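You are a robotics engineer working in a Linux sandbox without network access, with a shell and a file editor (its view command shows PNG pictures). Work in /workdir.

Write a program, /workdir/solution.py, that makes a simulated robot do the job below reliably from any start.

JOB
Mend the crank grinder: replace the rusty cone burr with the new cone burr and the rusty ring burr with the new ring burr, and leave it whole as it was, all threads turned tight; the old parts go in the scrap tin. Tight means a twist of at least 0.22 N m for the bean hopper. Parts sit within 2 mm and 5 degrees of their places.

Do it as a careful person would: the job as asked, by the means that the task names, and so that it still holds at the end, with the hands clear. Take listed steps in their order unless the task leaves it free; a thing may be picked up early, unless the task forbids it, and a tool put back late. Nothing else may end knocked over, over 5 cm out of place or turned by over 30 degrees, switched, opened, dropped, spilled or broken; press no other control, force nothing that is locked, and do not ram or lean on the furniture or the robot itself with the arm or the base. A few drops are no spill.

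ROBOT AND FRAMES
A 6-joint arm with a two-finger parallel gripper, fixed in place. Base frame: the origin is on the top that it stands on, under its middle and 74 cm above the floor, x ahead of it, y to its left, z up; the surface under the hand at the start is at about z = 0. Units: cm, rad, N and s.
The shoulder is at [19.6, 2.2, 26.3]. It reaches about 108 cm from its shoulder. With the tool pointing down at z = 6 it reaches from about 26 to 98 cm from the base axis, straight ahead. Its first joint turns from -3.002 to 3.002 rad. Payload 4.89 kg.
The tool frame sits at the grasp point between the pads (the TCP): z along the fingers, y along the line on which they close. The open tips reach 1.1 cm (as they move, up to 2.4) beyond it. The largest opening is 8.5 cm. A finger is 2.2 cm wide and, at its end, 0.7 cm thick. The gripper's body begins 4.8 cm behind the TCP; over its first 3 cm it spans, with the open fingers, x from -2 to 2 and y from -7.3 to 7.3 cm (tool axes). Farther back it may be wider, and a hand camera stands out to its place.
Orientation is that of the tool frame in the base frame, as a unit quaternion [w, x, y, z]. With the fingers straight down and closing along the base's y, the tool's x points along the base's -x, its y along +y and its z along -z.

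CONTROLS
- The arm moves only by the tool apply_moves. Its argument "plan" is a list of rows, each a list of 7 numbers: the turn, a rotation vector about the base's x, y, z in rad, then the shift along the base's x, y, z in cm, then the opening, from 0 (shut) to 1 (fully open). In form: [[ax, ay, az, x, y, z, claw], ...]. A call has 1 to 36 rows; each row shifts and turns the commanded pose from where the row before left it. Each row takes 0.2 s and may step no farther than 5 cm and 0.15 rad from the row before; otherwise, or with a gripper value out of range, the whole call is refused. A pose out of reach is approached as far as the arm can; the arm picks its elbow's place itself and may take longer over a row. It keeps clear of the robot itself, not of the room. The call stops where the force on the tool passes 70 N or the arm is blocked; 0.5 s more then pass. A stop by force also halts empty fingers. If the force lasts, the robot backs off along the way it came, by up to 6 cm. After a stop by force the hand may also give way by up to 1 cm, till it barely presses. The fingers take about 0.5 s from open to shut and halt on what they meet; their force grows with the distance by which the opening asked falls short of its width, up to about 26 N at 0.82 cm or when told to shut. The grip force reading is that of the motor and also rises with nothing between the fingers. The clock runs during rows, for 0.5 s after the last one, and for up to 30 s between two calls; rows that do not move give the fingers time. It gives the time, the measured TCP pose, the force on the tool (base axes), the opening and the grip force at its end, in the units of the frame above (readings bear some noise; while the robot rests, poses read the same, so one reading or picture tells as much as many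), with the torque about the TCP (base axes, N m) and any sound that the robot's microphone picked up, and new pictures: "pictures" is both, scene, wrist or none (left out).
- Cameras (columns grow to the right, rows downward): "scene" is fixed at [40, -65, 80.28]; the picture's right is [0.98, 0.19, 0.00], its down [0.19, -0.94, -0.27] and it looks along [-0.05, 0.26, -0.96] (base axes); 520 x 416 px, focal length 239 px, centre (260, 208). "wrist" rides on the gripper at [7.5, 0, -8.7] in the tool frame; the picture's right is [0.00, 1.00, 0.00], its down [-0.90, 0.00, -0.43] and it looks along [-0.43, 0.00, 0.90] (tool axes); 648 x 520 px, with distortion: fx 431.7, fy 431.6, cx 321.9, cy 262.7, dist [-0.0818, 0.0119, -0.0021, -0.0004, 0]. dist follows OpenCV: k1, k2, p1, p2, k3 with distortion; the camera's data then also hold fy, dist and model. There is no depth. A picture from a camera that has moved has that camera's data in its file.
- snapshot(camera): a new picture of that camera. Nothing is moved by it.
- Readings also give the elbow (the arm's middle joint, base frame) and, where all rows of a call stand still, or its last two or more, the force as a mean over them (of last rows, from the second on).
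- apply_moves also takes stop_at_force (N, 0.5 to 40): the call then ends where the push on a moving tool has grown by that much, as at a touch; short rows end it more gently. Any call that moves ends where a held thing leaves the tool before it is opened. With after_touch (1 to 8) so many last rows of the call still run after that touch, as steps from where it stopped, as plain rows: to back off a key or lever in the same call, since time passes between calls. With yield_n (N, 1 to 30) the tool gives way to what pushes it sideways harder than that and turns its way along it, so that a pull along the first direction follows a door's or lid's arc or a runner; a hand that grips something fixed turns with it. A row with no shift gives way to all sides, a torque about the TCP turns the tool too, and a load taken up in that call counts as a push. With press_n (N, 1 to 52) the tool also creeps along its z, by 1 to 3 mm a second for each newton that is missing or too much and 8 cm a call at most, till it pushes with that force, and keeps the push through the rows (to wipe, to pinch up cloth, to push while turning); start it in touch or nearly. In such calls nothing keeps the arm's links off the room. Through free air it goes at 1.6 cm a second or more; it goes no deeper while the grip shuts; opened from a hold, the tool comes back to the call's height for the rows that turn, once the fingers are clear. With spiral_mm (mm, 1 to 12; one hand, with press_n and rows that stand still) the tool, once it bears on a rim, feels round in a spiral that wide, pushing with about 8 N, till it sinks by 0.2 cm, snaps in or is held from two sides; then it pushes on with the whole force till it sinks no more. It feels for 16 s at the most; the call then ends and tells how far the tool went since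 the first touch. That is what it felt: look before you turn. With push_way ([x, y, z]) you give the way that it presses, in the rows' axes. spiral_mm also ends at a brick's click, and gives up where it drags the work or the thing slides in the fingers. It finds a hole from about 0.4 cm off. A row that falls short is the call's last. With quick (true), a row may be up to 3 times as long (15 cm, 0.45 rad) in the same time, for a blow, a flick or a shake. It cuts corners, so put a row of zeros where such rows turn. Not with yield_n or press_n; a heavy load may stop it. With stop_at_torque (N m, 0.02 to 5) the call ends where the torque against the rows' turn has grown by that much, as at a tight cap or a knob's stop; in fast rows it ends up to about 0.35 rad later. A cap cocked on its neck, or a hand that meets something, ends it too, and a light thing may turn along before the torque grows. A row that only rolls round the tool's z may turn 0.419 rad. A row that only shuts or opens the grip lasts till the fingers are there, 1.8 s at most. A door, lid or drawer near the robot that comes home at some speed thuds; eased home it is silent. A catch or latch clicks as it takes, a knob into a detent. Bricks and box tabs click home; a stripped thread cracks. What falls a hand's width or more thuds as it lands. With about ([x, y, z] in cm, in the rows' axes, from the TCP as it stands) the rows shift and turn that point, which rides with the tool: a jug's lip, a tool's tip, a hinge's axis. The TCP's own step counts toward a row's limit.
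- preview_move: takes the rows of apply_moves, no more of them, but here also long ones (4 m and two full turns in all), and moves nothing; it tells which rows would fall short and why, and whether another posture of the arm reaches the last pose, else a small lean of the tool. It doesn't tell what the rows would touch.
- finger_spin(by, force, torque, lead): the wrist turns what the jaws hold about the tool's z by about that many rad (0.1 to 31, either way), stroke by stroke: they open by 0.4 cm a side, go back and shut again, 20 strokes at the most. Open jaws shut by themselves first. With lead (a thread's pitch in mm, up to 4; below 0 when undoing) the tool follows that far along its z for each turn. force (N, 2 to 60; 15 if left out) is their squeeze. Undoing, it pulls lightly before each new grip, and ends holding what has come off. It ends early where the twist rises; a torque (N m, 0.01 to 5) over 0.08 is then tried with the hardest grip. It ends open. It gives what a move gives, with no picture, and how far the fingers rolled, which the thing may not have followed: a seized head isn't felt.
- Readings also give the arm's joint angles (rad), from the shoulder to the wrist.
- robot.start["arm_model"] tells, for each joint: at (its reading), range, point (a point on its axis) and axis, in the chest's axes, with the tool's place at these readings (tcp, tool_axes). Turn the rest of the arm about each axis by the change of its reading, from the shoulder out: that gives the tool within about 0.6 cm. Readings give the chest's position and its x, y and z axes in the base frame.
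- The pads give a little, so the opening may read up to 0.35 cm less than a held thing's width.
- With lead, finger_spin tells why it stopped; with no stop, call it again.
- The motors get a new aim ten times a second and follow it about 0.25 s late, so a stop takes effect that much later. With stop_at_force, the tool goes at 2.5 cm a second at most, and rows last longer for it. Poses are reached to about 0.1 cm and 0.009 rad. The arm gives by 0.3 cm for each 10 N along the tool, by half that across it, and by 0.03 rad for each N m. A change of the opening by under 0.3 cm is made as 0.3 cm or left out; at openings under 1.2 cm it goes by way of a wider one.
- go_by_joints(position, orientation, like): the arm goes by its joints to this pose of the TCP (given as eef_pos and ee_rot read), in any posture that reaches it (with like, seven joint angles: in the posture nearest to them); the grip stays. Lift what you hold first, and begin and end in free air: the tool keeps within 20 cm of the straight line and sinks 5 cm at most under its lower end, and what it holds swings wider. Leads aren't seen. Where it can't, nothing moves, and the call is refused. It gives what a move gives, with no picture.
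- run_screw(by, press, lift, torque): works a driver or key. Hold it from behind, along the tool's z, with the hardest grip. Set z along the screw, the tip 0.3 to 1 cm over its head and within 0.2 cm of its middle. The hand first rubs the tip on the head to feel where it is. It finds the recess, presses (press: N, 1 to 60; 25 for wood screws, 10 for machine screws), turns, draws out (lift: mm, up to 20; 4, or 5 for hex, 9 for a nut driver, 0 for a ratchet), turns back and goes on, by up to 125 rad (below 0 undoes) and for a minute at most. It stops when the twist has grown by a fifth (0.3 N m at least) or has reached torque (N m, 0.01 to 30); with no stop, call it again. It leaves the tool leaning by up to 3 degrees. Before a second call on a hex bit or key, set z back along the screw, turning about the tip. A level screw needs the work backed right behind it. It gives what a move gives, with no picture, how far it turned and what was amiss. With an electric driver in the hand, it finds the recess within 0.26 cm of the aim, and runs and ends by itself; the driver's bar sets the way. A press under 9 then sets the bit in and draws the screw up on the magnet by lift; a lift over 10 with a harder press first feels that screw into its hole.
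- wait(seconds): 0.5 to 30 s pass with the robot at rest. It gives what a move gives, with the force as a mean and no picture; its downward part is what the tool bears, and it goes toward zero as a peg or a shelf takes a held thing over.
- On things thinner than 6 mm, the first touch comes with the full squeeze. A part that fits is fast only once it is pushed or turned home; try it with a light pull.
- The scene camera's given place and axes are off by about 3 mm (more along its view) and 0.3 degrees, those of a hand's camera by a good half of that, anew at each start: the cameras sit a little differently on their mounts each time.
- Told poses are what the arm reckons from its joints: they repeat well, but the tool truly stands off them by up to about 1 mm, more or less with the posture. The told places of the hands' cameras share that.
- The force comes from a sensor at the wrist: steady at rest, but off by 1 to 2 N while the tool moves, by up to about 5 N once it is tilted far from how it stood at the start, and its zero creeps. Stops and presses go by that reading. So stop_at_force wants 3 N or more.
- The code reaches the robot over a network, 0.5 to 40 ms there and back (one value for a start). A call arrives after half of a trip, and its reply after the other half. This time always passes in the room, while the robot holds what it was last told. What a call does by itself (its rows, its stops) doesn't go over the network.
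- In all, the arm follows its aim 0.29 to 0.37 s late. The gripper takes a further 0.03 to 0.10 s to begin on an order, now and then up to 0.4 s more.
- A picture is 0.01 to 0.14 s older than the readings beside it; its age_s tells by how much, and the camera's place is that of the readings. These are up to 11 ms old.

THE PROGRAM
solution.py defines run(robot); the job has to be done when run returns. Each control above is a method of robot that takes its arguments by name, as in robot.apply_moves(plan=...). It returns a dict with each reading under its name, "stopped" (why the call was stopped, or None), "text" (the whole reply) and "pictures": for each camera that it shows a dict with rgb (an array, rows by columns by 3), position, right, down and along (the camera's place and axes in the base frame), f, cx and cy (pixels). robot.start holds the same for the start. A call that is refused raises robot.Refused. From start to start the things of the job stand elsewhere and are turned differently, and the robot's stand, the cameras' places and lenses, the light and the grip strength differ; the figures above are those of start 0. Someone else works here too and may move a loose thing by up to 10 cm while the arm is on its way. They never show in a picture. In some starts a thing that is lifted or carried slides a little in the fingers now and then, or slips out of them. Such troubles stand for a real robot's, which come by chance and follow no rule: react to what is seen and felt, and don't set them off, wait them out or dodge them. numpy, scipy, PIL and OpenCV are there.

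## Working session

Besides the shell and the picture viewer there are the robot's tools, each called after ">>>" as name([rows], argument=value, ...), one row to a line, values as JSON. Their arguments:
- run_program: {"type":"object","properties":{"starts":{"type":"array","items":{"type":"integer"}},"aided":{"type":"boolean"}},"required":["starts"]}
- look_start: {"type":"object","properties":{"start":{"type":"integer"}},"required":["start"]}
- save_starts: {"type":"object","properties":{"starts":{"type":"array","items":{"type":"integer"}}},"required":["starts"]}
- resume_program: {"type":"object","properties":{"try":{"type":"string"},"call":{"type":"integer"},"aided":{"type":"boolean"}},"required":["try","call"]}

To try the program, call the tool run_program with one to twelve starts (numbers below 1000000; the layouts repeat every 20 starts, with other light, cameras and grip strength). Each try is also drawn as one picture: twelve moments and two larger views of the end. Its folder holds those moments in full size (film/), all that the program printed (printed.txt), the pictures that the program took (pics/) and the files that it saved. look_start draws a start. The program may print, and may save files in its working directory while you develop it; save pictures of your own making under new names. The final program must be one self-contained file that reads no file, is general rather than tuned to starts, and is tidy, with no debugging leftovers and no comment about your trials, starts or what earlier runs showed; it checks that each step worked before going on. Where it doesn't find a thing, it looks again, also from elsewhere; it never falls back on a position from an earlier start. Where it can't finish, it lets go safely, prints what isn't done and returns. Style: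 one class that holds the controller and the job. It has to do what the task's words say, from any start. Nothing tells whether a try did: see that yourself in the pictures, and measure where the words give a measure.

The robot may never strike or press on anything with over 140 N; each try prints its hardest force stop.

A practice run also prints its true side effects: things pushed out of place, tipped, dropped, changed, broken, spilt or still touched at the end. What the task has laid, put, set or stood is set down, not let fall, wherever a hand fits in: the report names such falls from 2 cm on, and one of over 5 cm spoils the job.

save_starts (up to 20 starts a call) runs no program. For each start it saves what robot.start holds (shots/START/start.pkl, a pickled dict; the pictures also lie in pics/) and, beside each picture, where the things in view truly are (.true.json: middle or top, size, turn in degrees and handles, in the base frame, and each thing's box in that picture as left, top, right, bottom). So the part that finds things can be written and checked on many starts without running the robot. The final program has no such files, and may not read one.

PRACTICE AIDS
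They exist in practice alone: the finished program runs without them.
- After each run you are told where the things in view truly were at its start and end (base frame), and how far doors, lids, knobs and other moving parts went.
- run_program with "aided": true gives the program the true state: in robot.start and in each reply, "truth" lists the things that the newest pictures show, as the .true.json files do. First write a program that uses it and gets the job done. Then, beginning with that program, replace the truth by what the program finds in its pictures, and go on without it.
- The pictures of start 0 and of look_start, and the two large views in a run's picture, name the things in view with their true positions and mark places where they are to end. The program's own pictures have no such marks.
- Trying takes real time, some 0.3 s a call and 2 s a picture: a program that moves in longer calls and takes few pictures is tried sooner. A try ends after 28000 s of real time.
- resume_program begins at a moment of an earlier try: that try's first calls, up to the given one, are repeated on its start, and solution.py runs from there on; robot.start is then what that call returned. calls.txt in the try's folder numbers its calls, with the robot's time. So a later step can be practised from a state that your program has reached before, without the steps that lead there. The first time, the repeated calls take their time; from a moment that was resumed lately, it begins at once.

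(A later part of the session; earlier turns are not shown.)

```bash
cd /workdir && cat build.sh && wc -l src/* dev/* && cat src/a_geometry.py src/b_arm.py
```

```text
#!/bin/bash
# ./build.sh final | dev [extra.py]
cd /workdir
cat src/a_*.py > /tmp/final.py; echo >> /tmp/final.py; cat src/[b-y]_*.py >> /tmp/final.py
if [ "$1" = final ]; then cp /tmp/final.py solution.py; else cat /tmp/final.py dev/logwrap.py dev/devtail.py $2 > solution.py; fi
python3 -m py_compile solution.py && wc -l /tmp/final.py
   354 src/a_geometry.py
   156 src/b_arm.py
   190 src/c_vision.py
   234 src/d_finding.py
   281 src/e_job.py
    26 dev/axis.py
    58 dev/base.py
    18 dev/data.py
    60 dev/devtail.py
    41 dev/dims.py
    17 dev/drops.py
    14 dev/e1.py
    20 dev/e2.py
    13 dev/e3.py
    17 dev/e4.py
     9 dev/e5.py
    11 dev/e6.py
    13 dev/e7.py
    25 dev/e8.py
    19 dev/e9.py
     4 dev/ed.py
     3 dev/events.sh
    26 dev/logwrap.py
    12 dev/mem.py
    12 dev/montage.py
    13 dev/moves.py
    47 dev/off.py
   121 dev/q1.py
    24 dev/seatfit.py
    13 dev/show.py
    20 dev/slides.py
    17 dev/trk.py
    12 dev/turns.py
    30 dev/vis.py
  1930 total
"""Replaces the rusty cone burr and ring burr of a crank grinder with the new ones.

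Things are found by matching the edges of simple shapes against the camera pictures.
Lengths are in cm, angles in rad, forces in N.
"""
import heapq
from functools import lru_cache
from itertools import product
from types import SimpleNamespace

import cv2
import numpy as np
from scipy.spatial.transform import Rotation

UP = np.array([0.0, 0.0, 1.0])
DOWN = np.diag([-1.0, 1.0, -1.0])


def box(x, y, z, fillet=0.0, drawn=True, solid=True):
    """A box between the given limits: if drawn, its edges show; if solid, it hides and obstructs."""
    low, high = np.array([x, y, z], float).T
    return SimpleNamespace(is_box=True, middle=(low + high) / 2, half=(high - low) / 2,
                           fillet=fillet, drawn=drawn, solid=solid)


def lathe(outer, bore, rims):
    """A solid of revolution about z: its outer and inner profile and its sharp rims, as (z, radius)."""
    outer = np.array(outer, float)
    low, high, radius = outer[0, 0], outer[-1, 0], outer[:, 1].max()
    return SimpleNamespace(is_box=False, middle=UP * (low + high) / 2,
                           half=np.array([radius, radius, (high - low) / 2]),
                           outer=outer, bore=np.array(bore, float), rims=rims, drawn=True, solid=True)


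# The grinder's frame lies on the table under the burr axis: x toward the crank, y toward the back.
BOARD_TOP, PLATE_TOP, SEAT, NECK_TOP = 1.1, 3.0, 13.6, 14.9
TABLE = box((-200, 200), (-200, 200), (-20, 0), drawn=False)
BOARD = box((-24, 24), (-15.5, 17.5), (0, BOARD_TOP), 0.05)
LABEL = box((-22, -12), (-8.5, 10.5), (1.14, 1.15))
LEAFLET = [box((10, 56), (19 + 3 * k, 39 - 3 * k), (0, 9 * k + 9), drawn=False) for k in range(3)]
NECK = lathe([(SEAT, 2.57), (NECK_TOP, 2.57)], [(SEAT, 2.27), (NECK_TOP, 2.27)],
             [(NECK_TOP, 2.57), (NECK_TOP, 2.27)])
PLATE = box((-5.95, 5.95), (-6.47, 9.47), (BOARD_TOP, PLATE_TOP), 0.7)
HEAD = box((-4.17, 4.17), (-4.17, 8.64), (9.0, 13.52), 0.6)
GRINDER = [PLATE, HEAD, NECK, box((-3, 3), (3.5, 8.5), (PLATE_TOP, 9.0), drawn=False),
           box((4, 9.5), (4.5, 7.1), (5.5, 12), drawn=False)]
TIN_RIM = box((-5.31, 5.31), (-7.31, 7.31), (1.84, 2.3), 0.14, solid=False)
TIN_FLOOR = box((-5.2, 5.2), (-7.2, 7.2), (0, 0.4), drawn=False)
TIN_WALLS = [box(x, y, (0, 2.2), drawn=False)
             for x, y in (((-5.5, -5.2), (-7.5, 7.5)), ((5.2, 5.5), (-7.5, 7.5)),
                          ((-5.5, 5.5), (-7.5, -7.2)), ((-5.5, 5.5), (7.2, 7.5)))]

# A part's frame lies in the middle of its underside.
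HOPPER = lathe([(0, 2.97), (8, 2.96)], [(0, 2.6), (2.8, 2.6), (2.81, 1.68), (3.2, 1.68), (3.21, 2.66), (8, 2.66)],
               [(0, 2.97), (0, 2.6), (2.7, 2.94), (3.2, 1.68), (8, 2.96), (8, 2.66)])
RING = lathe([(0, 2.15), (3, 2.15)], [(0, 1.49), (3, 1.79)], [(0, 2.15), (0, 1.49), (3, 2.15), (3, 1.79)])
CONE = lathe([(0, 1.4), (1.8, 0.8), (3.3, 0.8), (3.4, 0.7)], [(0, -1), (3.4, -1)], [(0, 1.4), (3.3, 0.8), (3.4, 0.7)])

# How each kind is handled: the height of the grip on it when taken from above, from the side and from
# below, how far the finger tips reach past that height, its tilt when it lies, and where its underside
# first meets the grinder and finally sits.
HOPPER_KIND = dict(shapes=[HOPPER], grip_heights=(5.0, 5.0, 3.0), bite=1.2, lying=np.pi / 2, meets=15.0, sits=13.8)
RING_KIND = dict(shapes=[RING], grip_heights=(2.35, 2.5, 0.8), bite=0.8, lying=np.pi / 2, meets=NECK_TOP, sits=SEAT,
                 key_period=np.pi, key_play=0.035, key_torque=0.2)
CONE_KIND = dict(shapes=[CONE], grip_heights=(2.6, 2.95, 0.5), bite=0.7, lying=1.75, meets=15.4, sits=SEAT,
                 key_period=np.pi / 3, key_play=0.16, key_torque=0.1)
THREAD_PITCH_MM = 3
TIGHTENING_TORQUE = 0.32

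# The hand and the arm.
FULL_OPENING = 8.5
CAMERA_PLACE = np.array([7.5, 0, -8.7])
CAMERA_SIGHT = np.array([-0.339, 0, 0.941])
MOUNT_SPREAD = (0.2, 0.2, 0.3, 0.004, 0.004, 0.004)
PIVOT = np.array([6.0, 0, 0])
SHOULDER_OFFSET, WRIST_LENGTH, LINK_RADIUS = 13.4, 24.2, 6.0
MOST_ROLL, MOST_LEAN = 2.7, np.radians(52)
TRAVEL_HEIGHT, HOVER_HEIGHT = 15.0, 19.5
NEAR, FAR, OVERVIEW = 24.0, 36.0, 52.0

# Shares of an outline that the pictures must bear out.
FAINT, FAIR, GOOD = 0.28, 0.4, 0.55
RUST_REDNESS = 0.33
ATTEMPTS = 14

# Raised where a step went wrong and is to be tried again.
Setback = InterruptedError


def unit(v):
    return v / np.maximum(np.linalg.norm(v, axis=-1, keepdims=True), 1e-9)


def wrap(angle):
    return (angle + np.pi) % (2 * np.pi) - np.pi


def rot(vector):
    return Rotation.from_rotvec(vector).as_matrix()


def rotvec(matrix):
    return Rotation.from_matrix(matrix).as_rotvec()


def swing(a, b):
    """The smallest turn, as a rotation vector, that takes direction a to direction b."""
    normal = np.cross(a, b)
    return unit(normal) * np.arctan2(np.linalg.norm(normal), np.dot(a, b))


def grid(*axes):
    return np.stack(np.meshgrid(*axes, indexing="ij"), -1).reshape(-1, len(axes))


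def pose(place, axes):
    return SimpleNamespace(place=np.array(place, float), axes=axes)


def thing(name, shapes, place=(0, 0, 0), axes=np.eye(3), known=False, **more):
    return SimpleNamespace(name=name, shapes=shapes, place=np.array(place, float), axes=axes, known=known, **more)


def copy_of(body):
    return thing(body.name, body.shapes, body.place, body.axes)


def best_of(rated):
    """The best of the pairs (rating, candidate)."""
    return max(rated, key=lambda pair: pair[0])


def compose(a, b):
    return pose(to_world(a, b.place), a.axes @ b.axes)


def inverse(a):
    return pose(-a.place @ a.axes, a.axes.T)


def raised(a, height):
    return pose(a.place + UP * height, a.axes)


def backed(tool, length):
    return pose(tool.place - length * tool.axes[:, 2], tool.axes)


def put(body, at):
    body.place, body.axes = at.place.copy(), at.axes


def is_near(a, b, length, angle):
    return np.linalg.norm(a.place - b.place) < length and np.linalg.norm(rotvec(a.axes.T @ b.axes)) < angle


def middle_of(body):
    return to_world(body, body.shapes[0].middle)


def solids(body):
    return [shape for shape in body.shapes if shape.solid]


def tilt_of(body):
    return np.arccos(np.clip(body.axes[2, 2], -1, 1))


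def to_local(body, points):
    return (points - body.place) @ body.axes


def to_world(body, points):
    return body.place + np.asarray(points, float) @ body.axes.T


def box_edges(shape, eye):
    """Points and tangents along the edges that bound a box as seen from eye."""
    offset, core = eye - shape.middle, shape.half - shape.fillet
    for k, i, j in ((0, 1, 2), (1, 2, 0), (2, 0, 1)):
        if core[k] < 1.5:
            continue
        tangent = np.eye(3)[k]
        steps = np.linspace(-1, 1, int(min(4 + 2 * core[k], 20))) * (core[k] - 1.0)
        for si, sj in ((-1, -1), (-1, 1), (1, -1), (1, 1)):
            if (si * offset[i] > shape.half[i]) != (sj * offset[j] > shape.half[j]):
                side = si * np.eye(3)[i] + sj * np.eye(3)[j]
                normal = unit(np.cross(tangent, offset - side * core))
                start = shape.middle + side * core + shape.fillet * normal * np.sign(normal @ side)
                yield start + steps[:, None] * tangent, np.tile(tangent, (len(steps), 1))


def lathe_edges(shape, eye):
    """Points and tangents along the rims and the flanks of a solid of revolution."""
    for z, radius in shape.rims:
        a = np.linspace(0, 2 * np.pi, int(16 + 10 * radius), endpoint=False)
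        yield (np.stack([radius * np.cos(a), radius * np.sin(a), z + 0 * a], 1),
               np.stack([-np.sin(a), np.cos(a), 0 * a], 1))
    for (z0, r0), (z1, r1) in zip(shape.outer, shape.outer[1:]):
        if z1 - z0 < 1.4:
            continue
        slope = (r1 - r0) / (z1 - z0)
        grazing = (r0 + slope * (eye[2] - z0)) / max(np.hypot(eye[0], eye[1]), 1e-6)
        if abs(grazing) < 0.9:
            count = int(2 + 2 * (z1 - z0) * np.hypot(eye[0], eye[1]) / np.linalg.norm(eye - shape.middle))
            steps = np.linspace(0.15, 0.85, count) * (z1 - z0)
            for a in np.arctan2(eye[1], eye[0]) + np.arccos(grazing) * np.array([-1, 1]):
                outward = np.array([np.cos(a), np.sin(a), 0.0])
                tangent = slope * outward + UP
                yield r0 * outward + z0 * UP + steps[:, None] * tangent, np.tile(unit(tangent), (count, 1))


def hides(shape, points, eye):
    """Which of the points the shape hides from eye."""
    rays = unit(eye - points)
    if shape.is_box:
        half = np.maximum(shape.half - 0.3 * shape.fillet - 0.04, 0)
        ends = (shape.middle + np.array([-half, half])[:, None] - points) / np.where(rays == 0, 1e-9, rays)
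        return np.maximum(ends.min(0).max(1), 0.1) < ends.max(0).min(1)
    size, nearest = np.linalg.norm(shape.half), ((shape.middle - points) * rays).sum(1, keepdims=True)
    close = np.linalg.norm(points + nearest * rays - shape.middle, axis=1) < size
    steps = nearest[close] + np.linspace(-size, size, 48)
    spots = points[close, None] + steps[..., None] * rays[close, None]
    radius, z = np.hypot(spots[..., 0], spots[..., 1]), spots[..., 2]
    within = (steps > 0.03) & (abs(z - shape.middle[2]) < shape.half[2] - 0.03)
    under_skin = within & (radius < np.interp(z, *shape.outer.T) - 0.03)
    past_bore = within & (radius > np.interp(z, *shape.bore.T) + 0.03)
    close[close] = under_skin.any(1) & past_bore.any(1)
    return close


def hidden(bodies, points, eye):
    covered = np.zeros(len(points), bool)
    for body in bodies:
        for shape in solids(body):
            covered |= hides(shape, to_local(body, points), to_local(body, eye))
    return covered


def outline(body, eye, others=()):
    """The points and tangents of the body's edges that can be seen from eye."""
    pieces = [piece for shape in body.shapes if shape.drawn
              for piece in (box_edges if shape.is_box else lathe_edges)(shape, to_local(body, eye))]
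    points, tangents = (np.concatenate(column) for column in zip(*pieces))
    points = to_world(body, points)
    seen = ~hidden([body, *others], points, eye)
    return points[seen], tangents[seen] @ body.axes.T


def distance(body, points):
    """How far the points lie outside the body; hollow parts count as filled."""
    local, gaps = to_local(body, points), []
    for shape in solids(body):
        beyond = abs(local - shape.middle) - shape.half
        if not shape.is_box:
            radius = np.interp(local[..., 2], *shape.outer.T)
            beyond = np.stack([np.hypot(local[..., 0], local[..., 1]) - radius, beyond[..., 2]], -1)
        gaps.append(np.linalg.norm(np.maximum(beyond, 0), axis=-1) + np.minimum(beyond.max(-1), 0))
    return np.min(gaps, 0)


def finger_tip(opening):
    return 2.4 - 1.3 * (max(opening - 1.2, 0) / 7.3) ** 2


def finger_boxes(opening):
    """The pads and links of both fingers, in the tool frame."""
    tip, inner = finger_tip(opening), opening / 2
    limits = [(1.1, inner, inner + 0.75, tip - 3.75, tip),
              (0.9, inner + 0.7, inner + 1.3, tip - 3.75, tip - 0.8),
              (1.4, inner + 0.3, inner + 3.1, tip - 6, tip - 3.6),
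              (2.0, inner, max(inner + 3.1, 6.3), -8, tip - 5.4)]
    return [box((-x, x), sorted((side * y0, side * y1)), (z0, z1))
            for x, y0, y1, z0, z1 in limits for side in (-1, 1)]


def corners(shape):
    return shape.middle + shape.half * grid((-1, 1), (-1, 1), (-1, 1))


def lowest_point(part, axes):
    """From a part's origin to the point on which it would rest if it were turned like axes."""
    axis = axes[:, 2]
    downhill = unit(axis * axis[2] - UP) * (abs(axis[2]) < 0.999)
    rim = part.shapes[0].outer @ np.stack([axis, downhill])
    return rim[rim[:, 2] < rim[:, 2].min() + 0.03].mean(0)


def leanings(tilts):
    """Frames whose z leans by each of the tilts, all the way round."""
    return [rot(UP * a) @ rot([0, tilt, 0]) for tilt in tilts
            for a in np.linspace(0, 2 * np.pi, max(round(24 * np.sin(tilt)), 1), endpoint=False)]


def skin(shape, spacing):
    """Points all over a shape."""
    if shape.is_box:
        return shape.middle + grid(*(np.linspace(-half, half, 2 + int(2 * half / spacing)) for half in shape.half))
    z, a = grid(np.linspace(*shape.outer[[0, -1], 0], 2 + int(2 * shape.half[2] / spacing)),
                np.arange(16) * np.pi / 8).T
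    radius = np.interp(z, *shape.outer.T)
    return np.stack([radius * np.cos(a), radius * np.sin(a), z], 1)


@lru_cache(maxsize=None)
def hand_points(opening):
    """Points all over the fingers, the gripper's body and the camera, in the tool frame."""
    body = [box((-2, 2), (-4, 4), (-8, -4.8)), box((-5.6, -3.4), (-1.7, 1.7), (-11.8, -7.3)),
            box((3.8, 10.1), (-1.4, 1.4), (-12, -8.2)), lathe([(-20, 4), (-8, 3.8)], [], [])]
    return np.vstack([skin(shape, 1.2) for shape in finger_boxes(opening)] + [skin(shape, 1.8) for shape in body])


def wrist_frame(place, along):
    """For a tool at place that points along: its axes with the last joint at zero, and the elbow's axis."""
    wrist = place - WRIST_LENGTH * along - PIVOT
    bearing = np.arctan2(wrist[1], wrist[0]) - np.arcsin(min(SHOULDER_OFFSET / np.hypot(wrist[0], wrist[1]), 1))
    sideways = np.array([-np.sin(bearing), np.cos(bearing), 0])
    x = unit(np.cross(sideways, along))
    return np.stack([x, np.cross(along, x), along], 1), sideways


def roll_of(tool):
    """The angle of the last joint."""
    return rotvec(wrist_frame(tool.place, tool.axes[:, 2])[0].T @ tool.axes)[2]


def link_points(tool):
    """Points along the middle of the wrist's links and the lower forearm."""
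    axes, sideways = wrist_frame(tool.place, tool.axes[:, 2])
    wrist = tool.place - WRIST_LENGTH * tool.axes[:, 2]
    knee = wrist + 10 * axes[:, 0]
    forearm = knee - 12.7 * sideways
    joints = [wrist, knee, forearm, forearm + 15 * unit(PIVOT + 65 * UP - forearm)]
    return np.vstack([np.linspace(a, b, 4) for a, b in zip(joints, joints[1:])])


def path(start, goal, step, turn):
    """Poses from start to goal that go round the arm's base and keep the wrist's roll within its range."""
    def state(tool):
        x, y, z = tool.place
        return np.array([np.hypot(x, y), np.arctan2(y, x), z, roll_of(tool), *swing(-UP, tool.axes[:, 2])])

    def poses(count):
        for radius, bearing, z, roll, *lean in np.linspace(state(start), state(goal), count + 1):
            place = np.array([radius * np.cos(bearing), radius * np.sin(bearing), z])
            yield pose(place, wrist_frame(place, rot(lean) @ -UP)[0] @ rot(UP * roll))

    rough = rows_along(list(poses(8)))
    most = max(np.linalg.norm(rough[:, 3:], axis=1).max() / step, np.linalg.norm(rough[:, :3], axis=1).max() / turn)
    return list(poses(int(8 * most) + 1))


def rows_along(poses):
    return np.array([[*rotvec(b.axes @ a.axes.T), *(b.place - a.place)] for a, b in zip(poses, poses[1:])])

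class GrinderMender:
    """Sees the grinder and its parts, moves the arm and does the repair."""

    def __init__(self, robot):
        self.robot = robot
        self.mount = np.zeros(6)
        self.chance = np.random.default_rng(0)
        self.setbacks = 0
        self.claw = 1.0
        self.held = self.grip = self.tool = self.opening = None
        self.read(robot.start)
        self.aim = self.tool
        self.table = thing("table", [TABLE], known=True)
        self.board = thing("board", [BOARD, LABEL])
        self.leaflet = thing("leaflet", LEAFLET)
        self.grinder = thing("grinder", GRINDER)
        self.tin = thing("scrap tin", [TIN_RIM, TIN_FLOOR, *TIN_WALLS])
        self.parts = [thing(name, rusty="rusty" in name, settled=False, views=[], **kind) for name, kind in (
            ("bean hopper", HOPPER_KIND), ("rusty ring burr", RING_KIND), ("rusty cone burr", CONE_KIND),
            ("new cone burr", CONE_KIND), ("new ring burr", RING_KIND))]
        self.hopper, self.old_ring, self.old_cone, self.new_cone, self.new_ring = self.parts

    def standing(self, *without):
        """The things known to stand on the board or the table."""
        left_out = [body.name for body in (*without, self.held) if body]
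        return [body for body in (self.grinder, self.tin, self.leaflet, *self.parts)
                if body.known and body.name not in left_out]

    # Moving

    def read(self, reply):
        w, x, y, z = reply["ee_rot"]
        self.tool = pose(reply["eef_pos"], Rotation.from_quat([x, y, z, w]).as_matrix())
        self.opening = reply["width"]
        if self.held:
            put(self.held, compose(self.tool, self.grip))

    def grips(self, part):
        """Whether the fingers stand as far apart as the part is wide."""
        radii = part.shapes[0].outer[:, 1]
        return 2 * radii.min() - 0.4 < self.opening < 2 * radii.max() + 0.9

    def send(self, rows, **options):
        """Runs the rows and gives the reply; anything but a clean run or a touch asked for is a setback."""
        reply = self.robot.apply_moves(plan=[[*map(float, row), self.claw] for row in rows], **options)
        self.read(reply)
        aim, stopped = self.aim, reply["stopped"] or ""
        for row in rows:
            aim = pose(aim.place + row[3:], rot(row[:3]) @ aim.axes)
        lag, twist = self.tool.place - aim.place, rotvec(self.tool.axes @ aim.axes.T)
        led = stopped or "press_n" in options
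        followed = not led and np.linalg.norm(lag) < 0.5 and np.linalg.norm(twist) < 0.05
        self.aim = pose(aim.place + 0.4 * lag, rot(0.4 * twist) @ aim.axes) if followed else self.tool
        if self.held and "left the tool" in stopped:
            self.read(self.robot.wait(seconds=1))
        if self.held and not self.grips(self.held):
            self.held.known, self.held = False, None
            raise Setback("it slipped out of the fingers")
        if any(sign in stopped for sign in ("left the tool", "limit", "blocked")):
            raise Setback(stopped)
        if not led and np.linalg.norm(lag) > 1.5:
            raise Setback("the arm fell short")
        return reply

    def follow(self, poses, **options):
        """Moves through the poses; tells whether a touch ended the move."""
        rows = rows_along(poses)
        return any(self.send(rows[k:k + 36], **options)["stopped"] for k in range(0, len(rows), 36))

    def move(self, goal, step=3.5, **options):
        return self.follow(path(self.aim, goal, step, 0.14), **options)

    def set_opening(self, opening):
        claw = float(np.clip(opening / FULL_OPENING, 0, 1))
        if claw != self.claw:
            self.claw = claw
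            self.send(np.zeros((1, 6)))

    def spin(self, way, **options):
        """Turns the hopper along its thread, 1 to tighten and -1 to undo; tells why that stopped, if it did."""
        turned, stopped = 0, None
        while not stopped and turned < 30:
            reply = self.robot.finger_spin(by=way * (31 - turned), force=30, lead=way * THREAD_PITCH_MM, **options)
            turned += max(abs(reply.get("fingers rolled", 0)), 5)
            stopped = reply["stopped"]
            self.read(reply)
        self.aim = self.tool
        self.claw = 0.0 if "still held" in (stopped or "") else min(self.opening / FULL_OPENING, 1.0)
        return stopped or ""

    # Planning

    def gaps(self, tools, opening, bodies, load=False):
        """How far hand, wrist and, with load, the held part stay from each of the bodies at all these poses."""
        points = hand_points(round(opening, 1))
        if load and self.held:
            points = np.vstack([points, to_world(self.grip, skin(self.held.shapes[0], 1.2))])
        points = np.vstack([to_world(tool, points) for tool in tools])
        links = np.vstack([link_points(tool) for tool in tools])
        return np.array([min(distance(body, points).min(), distance(body, links).min() - LINK_RADIUS)
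                         for body in bodies])

    def obstacles(self, *without):
        return [self.table, *[self.board] * self.board.known, *self.standing(*without)]

    def route(self, goal):
        """The corners of a way up, across and down to goal."""
        far = np.linalg.norm((goal.place - self.aim.place)[:2]) > 4
        height = max(self.aim.place[2], goal.place[2], TRAVEL_HEIGHT * far)
        while True:
            ends = [raised(end, height - end.place[2]) for end in (self.aim, goal)]
            if height > 45 or self.gaps(path(*ends, 2, 0.3), self.opening, self.obstacles(), True).min() > 2:
                return [*ends, goal]
            height += 1.5

    def travel(self, goal):
        for corner in self.route(goal):
            if not is_near(self.aim, corner, 0.1, 0.01):
                self.move(corner)

    def reaches(self, goal, standoff):
        turns = [self.aim, *self.route(backed(goal, standoff)), goal]
        poses = [self.aim] + [p for a, b in zip(turns, turns[1:]) for p in path(a, b, 12, 0.6)[1:]]
        reply = self.robot.preview_move(plan=[[*map(float, row), self.claw] for row in rows_along(poses)[:36]])
        return "row" not in str(reply.get("would fall short"))

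    def choose(self, options, standoff=0.0, least=0.08, target=None):
        """The best of the options (cost, tool pose, openings) that the arm reaches with the hand clear.

        The hand comes in along its fingers from standoff, at the first of the openings, round target.
        """
        bodies, roll_now = self.obstacles(target), roll_of(self.aim)
        queue = []
        for k, (cost, tool, _) in enumerate(options):
            roll = roll_of(tool)
            if abs(roll) < MOST_ROLL:
                variety = self.chance.random() * min(self.setbacks, 3) * 0.5
                queue.append((cost + 0.1 * abs(roll - roll_now) + 0.1 * roll ** 2 + variety, k, False))
        heapq.heapify(queue)
        previews = 0
        while queue and previews < 60:
            cost, k, clear = heapq.heappop(queue)
            _, tool, openings = options[k]
            if clear:
                previews += 1
                if self.reaches(tool, standoff):
                    return tool, openings[0]
                continue
            way = [backed(tool, length) for length in np.linspace(0, standoff, 3)]
            way += [raised(way[-1], height) for height in (4, 8)]
            gaps = np.minimum(self.gaps(way, openings[0], bodies), self.gaps([tool], openings[-1], bodies))
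            if gaps.min() > least and (not target or self.gaps(way[:2], openings[0], [target])[0] > 0.1):
                heapq.heappush(queue, (cost + 0.7 * (np.maximum(least + 1.5 - gaps, 0) ** 2).sum(), k, True))
        raise Setback("the hand finds no clear way")
```

```bash
cd /workdir && cat src/c_vision.py
```

```text
    # Seeing

    def make_view(self, picture, covers=None):
        """Undistorts a picture and finds its edges; for the hand camera, covers are sets of points to mask."""
        lens = np.array([[picture["f"], 0, picture["cx"]],
                         [0, picture.get("fy", picture["f"]), picture["cy"]], [0, 0, 1]])
        rgb = np.float32(picture["rgb"])
        size = rgb.shape[1::-1]
        maps = cv2.initUndistortRectifyMap(lens, picture.get("dist"), None, lens, size, cv2.CV_32FC1)
        rgb = np.maximum(cv2.remap(rgb, *maps, cv2.INTER_CUBIC, borderMode=cv2.BORDER_REPLICATE), 0)
        view = SimpleNamespace(lens=lens, size=np.array(size), rgb=rgb, on_hand=covers is not None,
                               position=np.array(picture["position"], float), free=np.ones(size[::-1], np.uint8),
                               axes=np.stack([picture[key] for key in ("right", "down", "along")], 1))
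        for points in covers or ():
            cv2.fillConvexPoly(view.free, cv2.convexHull(np.int32(self.project(view, points))), 0)
        view.free = cv2.erode(view.free, np.ones((7, 7), np.uint8), borderType=cv2.BORDER_CONSTANT, borderValue=0)
        smooth = cv2.GaussianBlur(np.sqrt(rgb + 16), (0, 0), 1.0)
        dx, dy = (cv2.Scharr(smooth, cv2.CV_32F, *order) for order in ((1, 0), (0, 1)))
        energy = (dx * dx + dy * dy).sum(2)
        noise = np.percentile(energy[view.free > 0], 35) + 0.05
        doubled = np.dstack([(dx * dx - dy * dy).sum(2), 2 * (dx * dy).sum(2)]) * view.free[..., None]
        view.edges = np.float32(doubled / noise)
        view.field = np.float32(doubled / (energy + 4 * noise)[..., None]).view(np.complex64)[..., 0]
        return view

    def camera(self, view):
        """The camera's place and the matrix that takes offsets from it to homogeneous pixels."""
        mount = self.mount if view.on_hand else np.zeros(6)
        return view.position + view.axes @ mount[:3], view.lens @ (view.axes @ rot(mount[3:])).T

    def project(self, view, points):
        eye, matrix = self.camera(view)
        spots = (points - eye) @ matrix.T
        return spots[..., :2] / np.maximum(spots[..., 2:], 0.5)

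    def pixel(self, view, image, points):
        """The image's values where the points are seen; the border stands for all that lies outside."""
        column, row = np.moveaxis(np.int32(np.clip(self.project(view, points) + 0.5, 0, view.size - 1)), -1, 0)
        return image[row, column]

    def trace(self, view, body, others=()):
        """The body's edge points in view, their pixels and the normals there, as complex numbers."""
        points, tangents = outline(body, self.camera(view)[0], [b for b in others if b.name != body.name])
        pixels = self.project(view, points)
        along = unit(self.project(view, points + 0.01 * tangents) - pixels)
        return points, pixels, along[:, 1] - 1j * along[:, 0]

    def rating(self, views, body, others=()):
        """How well the views' edges follow the body's outline (-1 to 1), and how many points tell."""
        votes = []
        for view in views:
            points, _, normals = self.trace(view, body, others)
            free = self.pixel(view, view.free, points) > 0
            votes.extend((self.pixel(view, view.field, points) / normals ** 2).real[free])
        return sum(votes) / (len(votes) + 10), len(votes)

    def is_rusty(self, views, part):
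        points = to_world(part, skin(part.shapes[0], 0.5) * [0.9, 0.9, 1])
        colours = np.vstack([self.pixel(view, view.rgb, points)[self.pixel(view, view.free, points) > 0]
                             for view in views]) + 4
        return len(colours) > 0 and np.median(np.log(colours[:, 0] / colours[:, 1])) > RUST_REDNESS

    def match(self, view, body, others, reach):
        """Seeks an edge within reach pixels across each outline point.

        Gives the points, how their pixels move across the edge as they move, the edges' offsets and weights.
        """
        points, pixels, normals = self.trace(view, body, others)
        keep = self.pixel(view, view.free, points) > 0
        points, pixels, normals = points[keep], pixels[keep], normals[keep]
        if not len(points):
            return points, points, np.zeros(0), np.zeros(0)
        across = np.stack([normals.real, normals.imag], 1)
        steps = np.arange(-np.ceil(reach) - 1, np.ceil(reach) + 1.5)
        spots = np.float32(pixels[:, None] + steps[:, None] * across[:, None])
        edges = cv2.remap(view.edges, spots, None, cv2.INTER_CUBIC).view(np.complex64)[..., 0]
        aligned = (edges / normals[:, None] ** 2).real
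        strength = np.sqrt(np.maximum(aligned, 0))
        before, here, after = strength[:, :-2], strength[:, 1:-1], strength[:, 2:]
        peak = (here > before) & (here >= after) & (here > 1.8) & (aligned > 0.7 * abs(edges))[:, 1:-1]
        offset = steps[1:-1] + 0.5 * (after - before) / np.maximum(2 * here - before - after, 1e-6)
        weight = peak * here ** 2 / (here ** 2 + 16)
        best = np.arange(len(points)), (weight * np.exp(-(steps[1:-1] / reach) ** 2)).argmax(1)
        eye, matrix = self.camera(view)
        slope = across @ matrix[:2] - (across * pixels).sum(1)[:, None] * matrix[2]
        return points, slope / ((points - eye) @ matrix[2])[:, None], offset[best] * peak[best], weight[best]

    def fit(self, views, bodies, others=(), reach=4.0, calibrate=False):
        """Moves the bodies till their outlines lie on the views' edges.

        bodies are pairs of a body and the spread of its present place and turn along its own axes.
        With calibrate the hand camera's place on its mount is fitted as well.
        """
        count = 6 * len(bodies) + 6
        spread = np.concatenate([s for _, s in bodies] + [MOUNT_SPREAD if calibrate else [1e-6] * 6])
        moved = np.append(np.zeros(count - 6), self.mount * calibrate)
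        for span in (*np.geomspace(reach, 1.5, 6), 1.5, 1.5):
            normal, pull = np.diag(spread ** -2.0), -moved * spread ** -2.0
            for view in views:
                eye = self.camera(view)[0]
                for k, (body, _) in enumerate(bodies):
                    points, slope, offset, weight = self.match(view, body, others, span)
                    rows = np.zeros((len(points), count))
                    rows[:, 6 * k:6 * k + 6] = np.hstack([slope @ body.axes,
                                                          np.cross(points - body.place, slope) @ body.axes])
                    rows[:, -6:] = -np.hstack([slope @ view.axes, np.cross(points - eye, slope) @ view.axes])
                    weighted = rows.T * weight / (1 + (2.5 * offset / span) ** 2)
                    normal += weighted @ rows
                    pull += weighted @ offset
            step = np.linalg.solve(normal, pull)
            moved += step
            for (body, _), change in zip(bodies, step.reshape(-1, 6)):
                body.place, body.axes = to_world(body, change[:3]), body.axes @ rot(change[3:])
            if calibrate:
                self.mount = moved[-6:].copy()

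    def scan(self, views, body, spots, postures, others=()):
        """Tries the body on each spot in each posture, a pair of axes and the offset from origin to spot.

        Gives the best placings, best first.
        """
        tiles = np.unique(spots // [6, 6, 8], axis=0, return_inverse=True)[1].ravel()
        lift = UP * body.shapes[0].middle[2]
        sights = [(self.pixel(view, view.free, spots + lift) > 0) & ~hidden(others, spots + lift, self.camera(view)[0])
                  for view in views]
        found = []
        for tile in range(tiles.max() + 1):
            here = spots[tiles == tile]
            seen = [(view, sight[tiles == tile]) for view, sight in zip(views, sights) if sight[tiles == tile].any()]
            for axes, offset in postures if seen else ():
                trial = thing(body.name, body.shapes, here.mean(0) - offset, axes)
                votes = sum(sight * self.votes(view, trial, here - here.mean(0)) for view, sight in seen)
                scores = votes / (sum(sight for _, sight in seen) + 0.5)
                trial.place = here[scores.argmax()] - offset
                found.append((scores.max(), trial))
        return [trial for _, trial in sorted(found, key=lambda pair: -pair[0])]

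    def votes(self, view, body, shifts):
        """The support for the body's outline after each of the shifts."""
        points, _, normals = self.trace(view, body)
        every = 1 + len(points) // 70
        eye, matrix = self.camera(view)
        u, v, w = (np.float32(shifts @ row)[:, None] + np.float32((points[::every] - eye) @ row) for row in matrix)
        maps = (np.clip(coordinate / np.maximum(w, 1), -9, 9999) for coordinate in (u, v))
        field = cv2.remap(view.field[..., None].view(np.float32), *maps, cv2.INTER_LINEAR)
        return (field.view(np.complex64)[..., 0] @ np.complex64(normals[::every] ** -2)).real / (u.shape[1] + 2)

    def colour_guesses(self, view, places):
        """Those places, with their turns, at which the view shows most like grinder, board, label and table."""
        red, green, blue = np.moveaxis(cv2.GaussianBlur(view.rgb, (0, 0), 1.0) + 8, 2, 0)
        looks = np.dstack([3 * np.log((green + blue) / (2 * red)), np.log(green)])
        board = grid(np.linspace(-22.8, 22.8, 13), np.linspace(-14.3, 16.3, 9), [BOARD_TOP])
        board = board[(abs(board[:, 0]) > 21) | (abs(board[:, 1] - 1) > 14)]
        patches = [(board, (0, 0)), (board * [1.13, 1.18, 0], (-1.1, 0.2)),
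                   (grid((-20, -17, -14), np.linspace(-6, 8, 5), [BOARD_TOP]), (0, 0.65)),
                   (grid((-2.5, 0, 2.5), (4.5, 6, 7.5), [SEAT]), (2.2, -0.6)),
                   (grid((-4.5, 4.5), (-5, 0, 4, 8), [PLATE_TOP]), (2.2, -0.6))]
        points = np.vstack([patch for patch, _ in patches])
        pattern = np.vstack([np.tile(look, (len(patch), 1)) for patch, look in patches])
        pattern -= pattern.mean(0)
        found = []
        for yaw in np.arange(0, 2 * np.pi, 0.1):
            spots = places[:, None] + points @ rot(UP * yaw).T
            free = self.pixel(view, view.free, spots)[..., None] > 0
            seen = free * self.pixel(view, looks, spots)
            seen = free * (seen - seen.sum(1, keepdims=True) / (free.sum(1, keepdims=True) + 1e-6))
            scores = (seen * pattern).sum((1, 2)) / np.sqrt((seen ** 2).sum((1, 2)) + 5)
            found += [(scores[k], pose(places[k], rot(UP * yaw))) for k in np.argsort(-scores)[:3]]
        guesses = []
        for _, guess in sorted(found, key=lambda pair: -pair[0]):
            if all(np.linalg.norm(guess.place - other.place) > 6 or abs(rotvec(guess.axes.T @ other.axes)[2]) > 0.3
                   for other in guesses):
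                guesses.append(guess)
        return guesses[:5]

    def seek_board(self, view, middle, reach):
        """The pose at which the board's and the label's edges fit the view best, and its rating."""
        steps = np.arange(-reach, reach, 1 + reach / 60)
        places = [middle[0], middle[1], 0] + grid(steps, steps, [0])
        places = places[abs(np.linalg.norm(places, axis=1) - 62) < 33]
        best = (0, None)
        for guess in self.colour_guesses(view, places) if len(places) else ():
            for frame in (guess, compose(guess, pose(2 * BOARD.middle * [1, 1, 0], rot(UP * np.pi)))):
                board = thing("board", self.board.shapes, frame.place, frame.axes)
                span = 2.5 * view.lens[0, 0] / np.linalg.norm(view.position - board.place)
                for pixels in (span, span / 2):
                    self.fit([view], [(board, (2, 2, 1e-3, 1e-4, 1e-4, 0.1))], reach=max(pixels, 2))
                best = best_of([best, (self.rating([view], board)[0], board)])
        return best
```

```bash
cd /workdir && cat src/d_finding.py
```

```text
    # Finding

    def look(self):
        """A view from the hand camera at rest; the pose of a held part is measured from it on the way."""
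        picture = self.send(np.zeros((1, 6)), pictures="wrist")["pictures"]["wrist"]
        covers = [to_world(self.tool, corners(shape)) for shape in finger_boxes(self.opening)]
        if self.held:
            self.measure_grip(self.make_view(picture, covers))
            covers.append(to_world(self.held, skin(self.held.shapes[0], 1.2)))
        return self.make_view(picture, covers)

    def measure_grip(self, view):
        """Notes where the held part sits between the fingers, in which it may have slid or tipped."""
        part = self.held
        trials = [copy_of(part)]
        spread = (0.15, 0.04, 0.15, 0.004, 0.05, 1e-4)
        self.fit([view], [(trials[0], spread)], reach=3)
        if self.rating([view], trials[0])[0] < GOOD:
            pivot = UP * part.grip_heights[0]
            slides = grid(np.arange(-1, 1.01, 0.08), [0], np.arange(-0.8, 2 * part.bite + 1.2, 0.08))
            tipped = [part.axes @ rot([0, angle, 0]) for angle in np.arange(-0.7, 0.71, 0.05)]
            trials += self.scan([view], part, to_world(part, pivot) + slides @ self.tool.axes.T,
                                [(axes, axes @ pivot) for axes in tipped])[:6]
            for trial in trials[1:]:
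                self.fit([view], [(trial, spread)], reach=3)
        ratings = np.array([self.rating([view], trial)[0] for trial in trials])
        ratings[0] += 0.05
        if ratings.max() > FAIR:
            put(part, trials[ratings.argmax()])
            self.grip = compose(inverse(self.tool), part)

    def look_at(self, point, length, count):
        """Views of a point from about that far, from count different sides."""
        if not self.held:
            self.set_opening(FULL_OPENING)
        screens = [body for body in self.standing() if distance(body, point) > 0.3]
        around = point + grid((-1.5, 1.5), (-1.5, 1.5), [0])
        views, taken = [], []
        for _ in range(count):
            options = []
            for yaw, farther in grid(np.arange(16) * np.pi / 8, (0, 4, 8, 14)):
                axes = rot(UP * yaw) @ DOWN
                eye = point - axes @ CAMERA_SIGHT * (length + farther)
                apart = min([np.linalg.norm(rotvec(axes.T @ other)) for other in taken] + [2.0])
                cost = 0.15 * farther + 6 * hidden(screens, around, eye).mean() - 2 * apart
                options.append((cost, pose(eye - axes @ CAMERA_PLACE, axes), [self.opening]))
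            goal, _ = self.choose(options, least=8 if self.held else 2.2)
            self.travel(goal)
            taken.append(goal.axes)
            views.append(self.look())
        return views

    def ground(self, middle, reach, step, tops):
        """Spots round middle, each on the table or the last of the tops (body, box) that lies there."""
        steps = np.arange(-reach, reach, step)
        spots = [middle[0], middle[1], 0] + grid(steps, steps, [0])
        for body, top in tops:
            local = to_local(body, spots)
            over = (abs(local - top.middle) < top.half)[:, :2].all(1)
            local[:, 2] = top.middle[2] + top.half[2]
            spots[over, 2] = to_world(body, local[over])[:, 2]
        return spots

    def track(self, views):
        """Checks grinder and tin against the views and follows them; tells whether both were where believed."""
        stayed = True
        for body, spread, enough in ((self.grinder, (0.3, 0.3, 1e-3, 1e-4, 1e-4, 0.04), 65),
                                     (self.tin, (0.3, 0.3, 0.1, 0.02, 0.02, 0.04), 30)):
            others = self.standing(body)
            rating, count = self.rating(views, body, others)
            if body.known and (count < enough or rating > (GOOD if count > 80 else FAINT)):
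                continue
            trials = [copy_of(body)]
            self.fit(views, [(trials[0], spread)], others, reach=6)
            if self.rating(views, trials[0], others)[0] < GOOD:
                others = [other for other in others if not self.on_axis(other, 1.0)]
                spots = self.ground(body.place, 13, 0.3, [(self.board, BOARD)] * (body is self.tin))
                turned = [(rot(UP * angle) @ body.axes, 0 * UP) for angle in np.arange(-0.7, 0.71, 0.05)]
                trials += self.scan(views[-2:], body, spots, turned, others)[:4]
                for trial in trials[1:]:
                    self.fit(views, [(trial, spread)], others, reach=4)
            rating, best = best_of([(self.rating(views, trial, others)[0], trial) for trial in trials]
                                   + [(rating + 0.1, body)] * body.known)
            if rating < FAIR or not body.known or not is_near(best, body, 0.4, 0.06):
                stayed, body.known = False, bool(rating > FAIR)
                if body.known:
                    self.shift(body, best)
        return stayed

    def shift(self, body, found):
        """Takes on the body's new pose, and moves along what sits in it."""
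        for part in self.parts:
            if part.known and part is not self.held and (
                    self.in_tin(part.place) if body is self.tin else self.on_axis(part, 1.0)):
                put(part, compose(found, compose(inverse(body), part)))
        put(body, found)

    def centre_under(self, part):
        """Measures the grinder's place more exactly from the close views of a part that sits in it."""
        others, found = self.standing(self.grinder), [(GOOD, self.grinder)]
        for (x, y, _), yaw in product((self.grinder.place, part.place), (-0.04, 0, 0.04)):
            trial = thing("grinder", GRINDER, (x, y, self.grinder.place[2]), rot(UP * yaw) @ self.grinder.axes)
            self.fit(part.views, [(trial, (0.3, 0.3, 1e-3, 1e-4, 1e-4, 0.04))], others, reach=4)
            found.append((self.rating(part.views, trial, others)[0], trial))
        put(self.grinder, best_of(found)[1])
        if self.on_axis(part, 0.15) and tilt_of(part) < 0.02:
            self.grinder.place[:2] = (self.grinder.place[:2] + part.place[:2]) / 2

    def on_axis(self, body, within):
        x, y, z = to_local(self.grinder, body.place)
        return np.hypot(x, y) < within and z > SEAT - 1

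    def find_fixtures(self):
        for body in (self.grinder, self.tin):
            for length in (FAR, OVERVIEW):
                if not body.known:
                    self.track(self.look_at(middle_of(body), length, 2))
            if not body.known:
                raise Setback(f"the {body.name} is not to be seen")

    def refine(self, part, trial, views):
        """Fits a trial pose of the part to the views; gives its rating, or 0 if it shows another part."""
        others = self.standing(part)
        self.fit(views, [(trial, (0.3, 0.3, 0.3, 0.15, 0.15, 1e-4))], others, reach=3)
        if tilt_of(trial) < 0.045:
            put(trial, pose(middle_of(trial) - part.shapes[0].middle, np.eye(3)))
            self.fit(views, [(trial, (0.1, 0.1, 0.1, 1e-4, 1e-4, 1e-4))], others, reach=2)
        return self.rating(views, trial, others)[0] * (self.is_rusty(views, trial) == part.rusty or part is self.hopper)

    def search(self, part, views, middle, reach, tilts, step=0.2):
        """Seeks the part round middle, resting on anything at any of the tilts; gives the best rating and pose."""
        tops = [(self.board, BOARD), (self.grinder, PLATE)] + [(self.tin, TIN_FLOOR)] * self.tin.known
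        head = to_world(self.grinder, np.vstack([
            grid(np.arange(-4.2, 4.2, step), np.arange(-4.2, 8.7, step), [SEAT]),
            grid(np.arange(-2.8, 2.8, step), np.arange(-2.8, 2.8, step), np.arange(SEAT + 0.3, 15.6, 0.3))]))
        spots = np.vstack([self.ground(middle, reach, step, tops), head[(abs(head - middle)[:, :2] < reach).all(1)]])
        postures = [(axes, lowest_point(part, axes)) for axes in leanings(tilts)]
        trials = self.scan(views, part, spots, postures, self.standing(part))[:12]
        return best_of([(self.refine(part, trial, views), trial) for trial in trials] + [(0, part)])

    def inspect(self, part):
        """Measures the part from close by where it is believed to be; tells whether it is there."""
        part.views = self.look_at(middle_of(part), NEAR, 2)
        self.track(part.views)
        trials = [copy_of(part)]
        if self.on_axis(part, 0.8):
            trials += [thing(part.name, part.shapes, self.grinder.place + UP * (part.sits + height))
                       for height in (0, 0.5, 1.0, 1.5)]
        best = best_of([(self.refine(part, trial, part.views), trial) for trial in trials])
        for tilts in ([0], np.linspace(0, np.pi, 19)):
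            if best[0] < GOOD:
                reach = 0.8 + np.linalg.norm(part.shapes[0].half)
                best = best_of([best, self.search(part, part.views, middle_of(part), reach, tilts, 0.15)])
        part.known = best[0] > FAIR
        if part.known:
            put(part, best[1])
            if self.on_axis(part, 0.8):
                self.centre_under(part)
        return part.known

    def locate(self, part):
        """Finds the part: where it was last, else round there, else farther and farther away."""
        if part.known and self.inspect(part):
            return
        last = middle_of(part) * [1, 1, 0] + 3 * UP
        areas = to_world(self.board, grid(np.arange(-36, 37, 18), np.arange(-36, 19, 18), [3]))
        for middle in [last, *sorted(areas, key=lambda area: np.linalg.norm(area - last))]:
            if not 25 < np.linalg.norm(middle) < 100 or distance(self.leaflet, middle) < 0:
                continue
            views = self.look_at(middle, FAR, 3)
            self.track(views)
            searches = [[0], [part.lying, np.pi], np.linspace(0.22, 2.7, 12)]
            for tilts in searches[:3 if np.linalg.norm(middle - last) < 20 else 2]:
                rating, trial = self.search(part, views, middle, 13, tilts)
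                if rating > (FAINT if len(tilts) > 2 else FAIR):
                    put(part, trial)
                    if self.inspect(part):
                        return
        raise RuntimeError(f"the {part.name} is nowhere to be seen")

    def overviews(self):
        """Views in which to seek the board: from the fixed camera, and from the hand as it goes round."""
        yield self.make_view(self.robot.start["pictures"]["scene"])
        bearing = np.arctan2(self.tool.place[1], self.tool.place[0])
        yield self.look()
        for angle in sorted(np.arange(-1.8, 1.9, 0.6), key=lambda angle: abs(angle - bearing)):
            yield from self.look_at(rot(UP * angle) @ [58, 0, 5], OVERVIEW, 1)
            yield self.make_view(self.robot.snapshot(camera="scene")["pictures"]["scene"])

    def find_board(self):
        """Finds the board and gives the hand camera's view of it."""
        for overview in self.overviews():
            rating, guess = self.seek_board(overview, (0, 0), 95)
            if rating > FAINT:
                views = self.look_at(guess.place + 5 * UP, OVERVIEW, 1)
                rating, board = self.seek_board(views[0], guess.place, 10)
                if rating > FAIR:
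                    put(self.board, board)
                    put(self.leaflet, board)
                    self.board.known = self.leaflet.known = True
                    return views
        raise RuntimeError("the grinder is nowhere to be seen")

    def survey(self):
        """Finds everything, and how the hand camera sits on its mount by rolling it over the hopper."""
        views = self.find_board()
        put(self.grinder, self.board)
        put(self.tin, compose(self.board, pose((17.5, -3, BOARD_TOP), np.eye(3))))
        above = self.board.place + 30 * UP
        for roll in (-2.3, -0.8, 0.8, 2.3):
            self.travel(pose(above, wrist_frame(above, -UP)[0] @ rot(UP * roll)))
            views.append(self.look())
        flat = (0.5, 0.5, 0.02, 1e-4, 1e-4, 0.02)
        self.fit(views, [(self.board, flat)], [self.grinder], reach=8, calibrate=True)
        put(self.grinder, self.board)
        self.track(views)
        self.find_fixtures()
        for part in (self.hopper, self.old_ring, self.old_cone):
            put(part, raised(self.grinder, part.sits))
            part.known = True
        self.fit(views, [(self.hopper, (0.2, 0.2, 0.03, 1e-4, 1e-4, 1e-4))], reach=5)
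        if self.rating(views, self.hopper)[0] > FAINT:
            self.fit(views, [(self.board, flat), (self.hopper, (0.2, 0.2, 0.03, 1e-4, 1e-4, 1e-4))],
                     [self.grinder, self.hopper], reach=4, calibrate=True)
        label = to_world(self.board, LABEL.middle)
        views = views[1:] + self.look_at(label, FAR + 4, 2)
        for part in (self.new_cone, self.new_ring):
            rating, trial = self.search(part, views, self.board.place, 34, [0])
            part.known = rating > FAIR
            put(part, trial if part.known else pose(label, np.eye(3)))
            if not part.known:
                self.locate(part)
        return True
```

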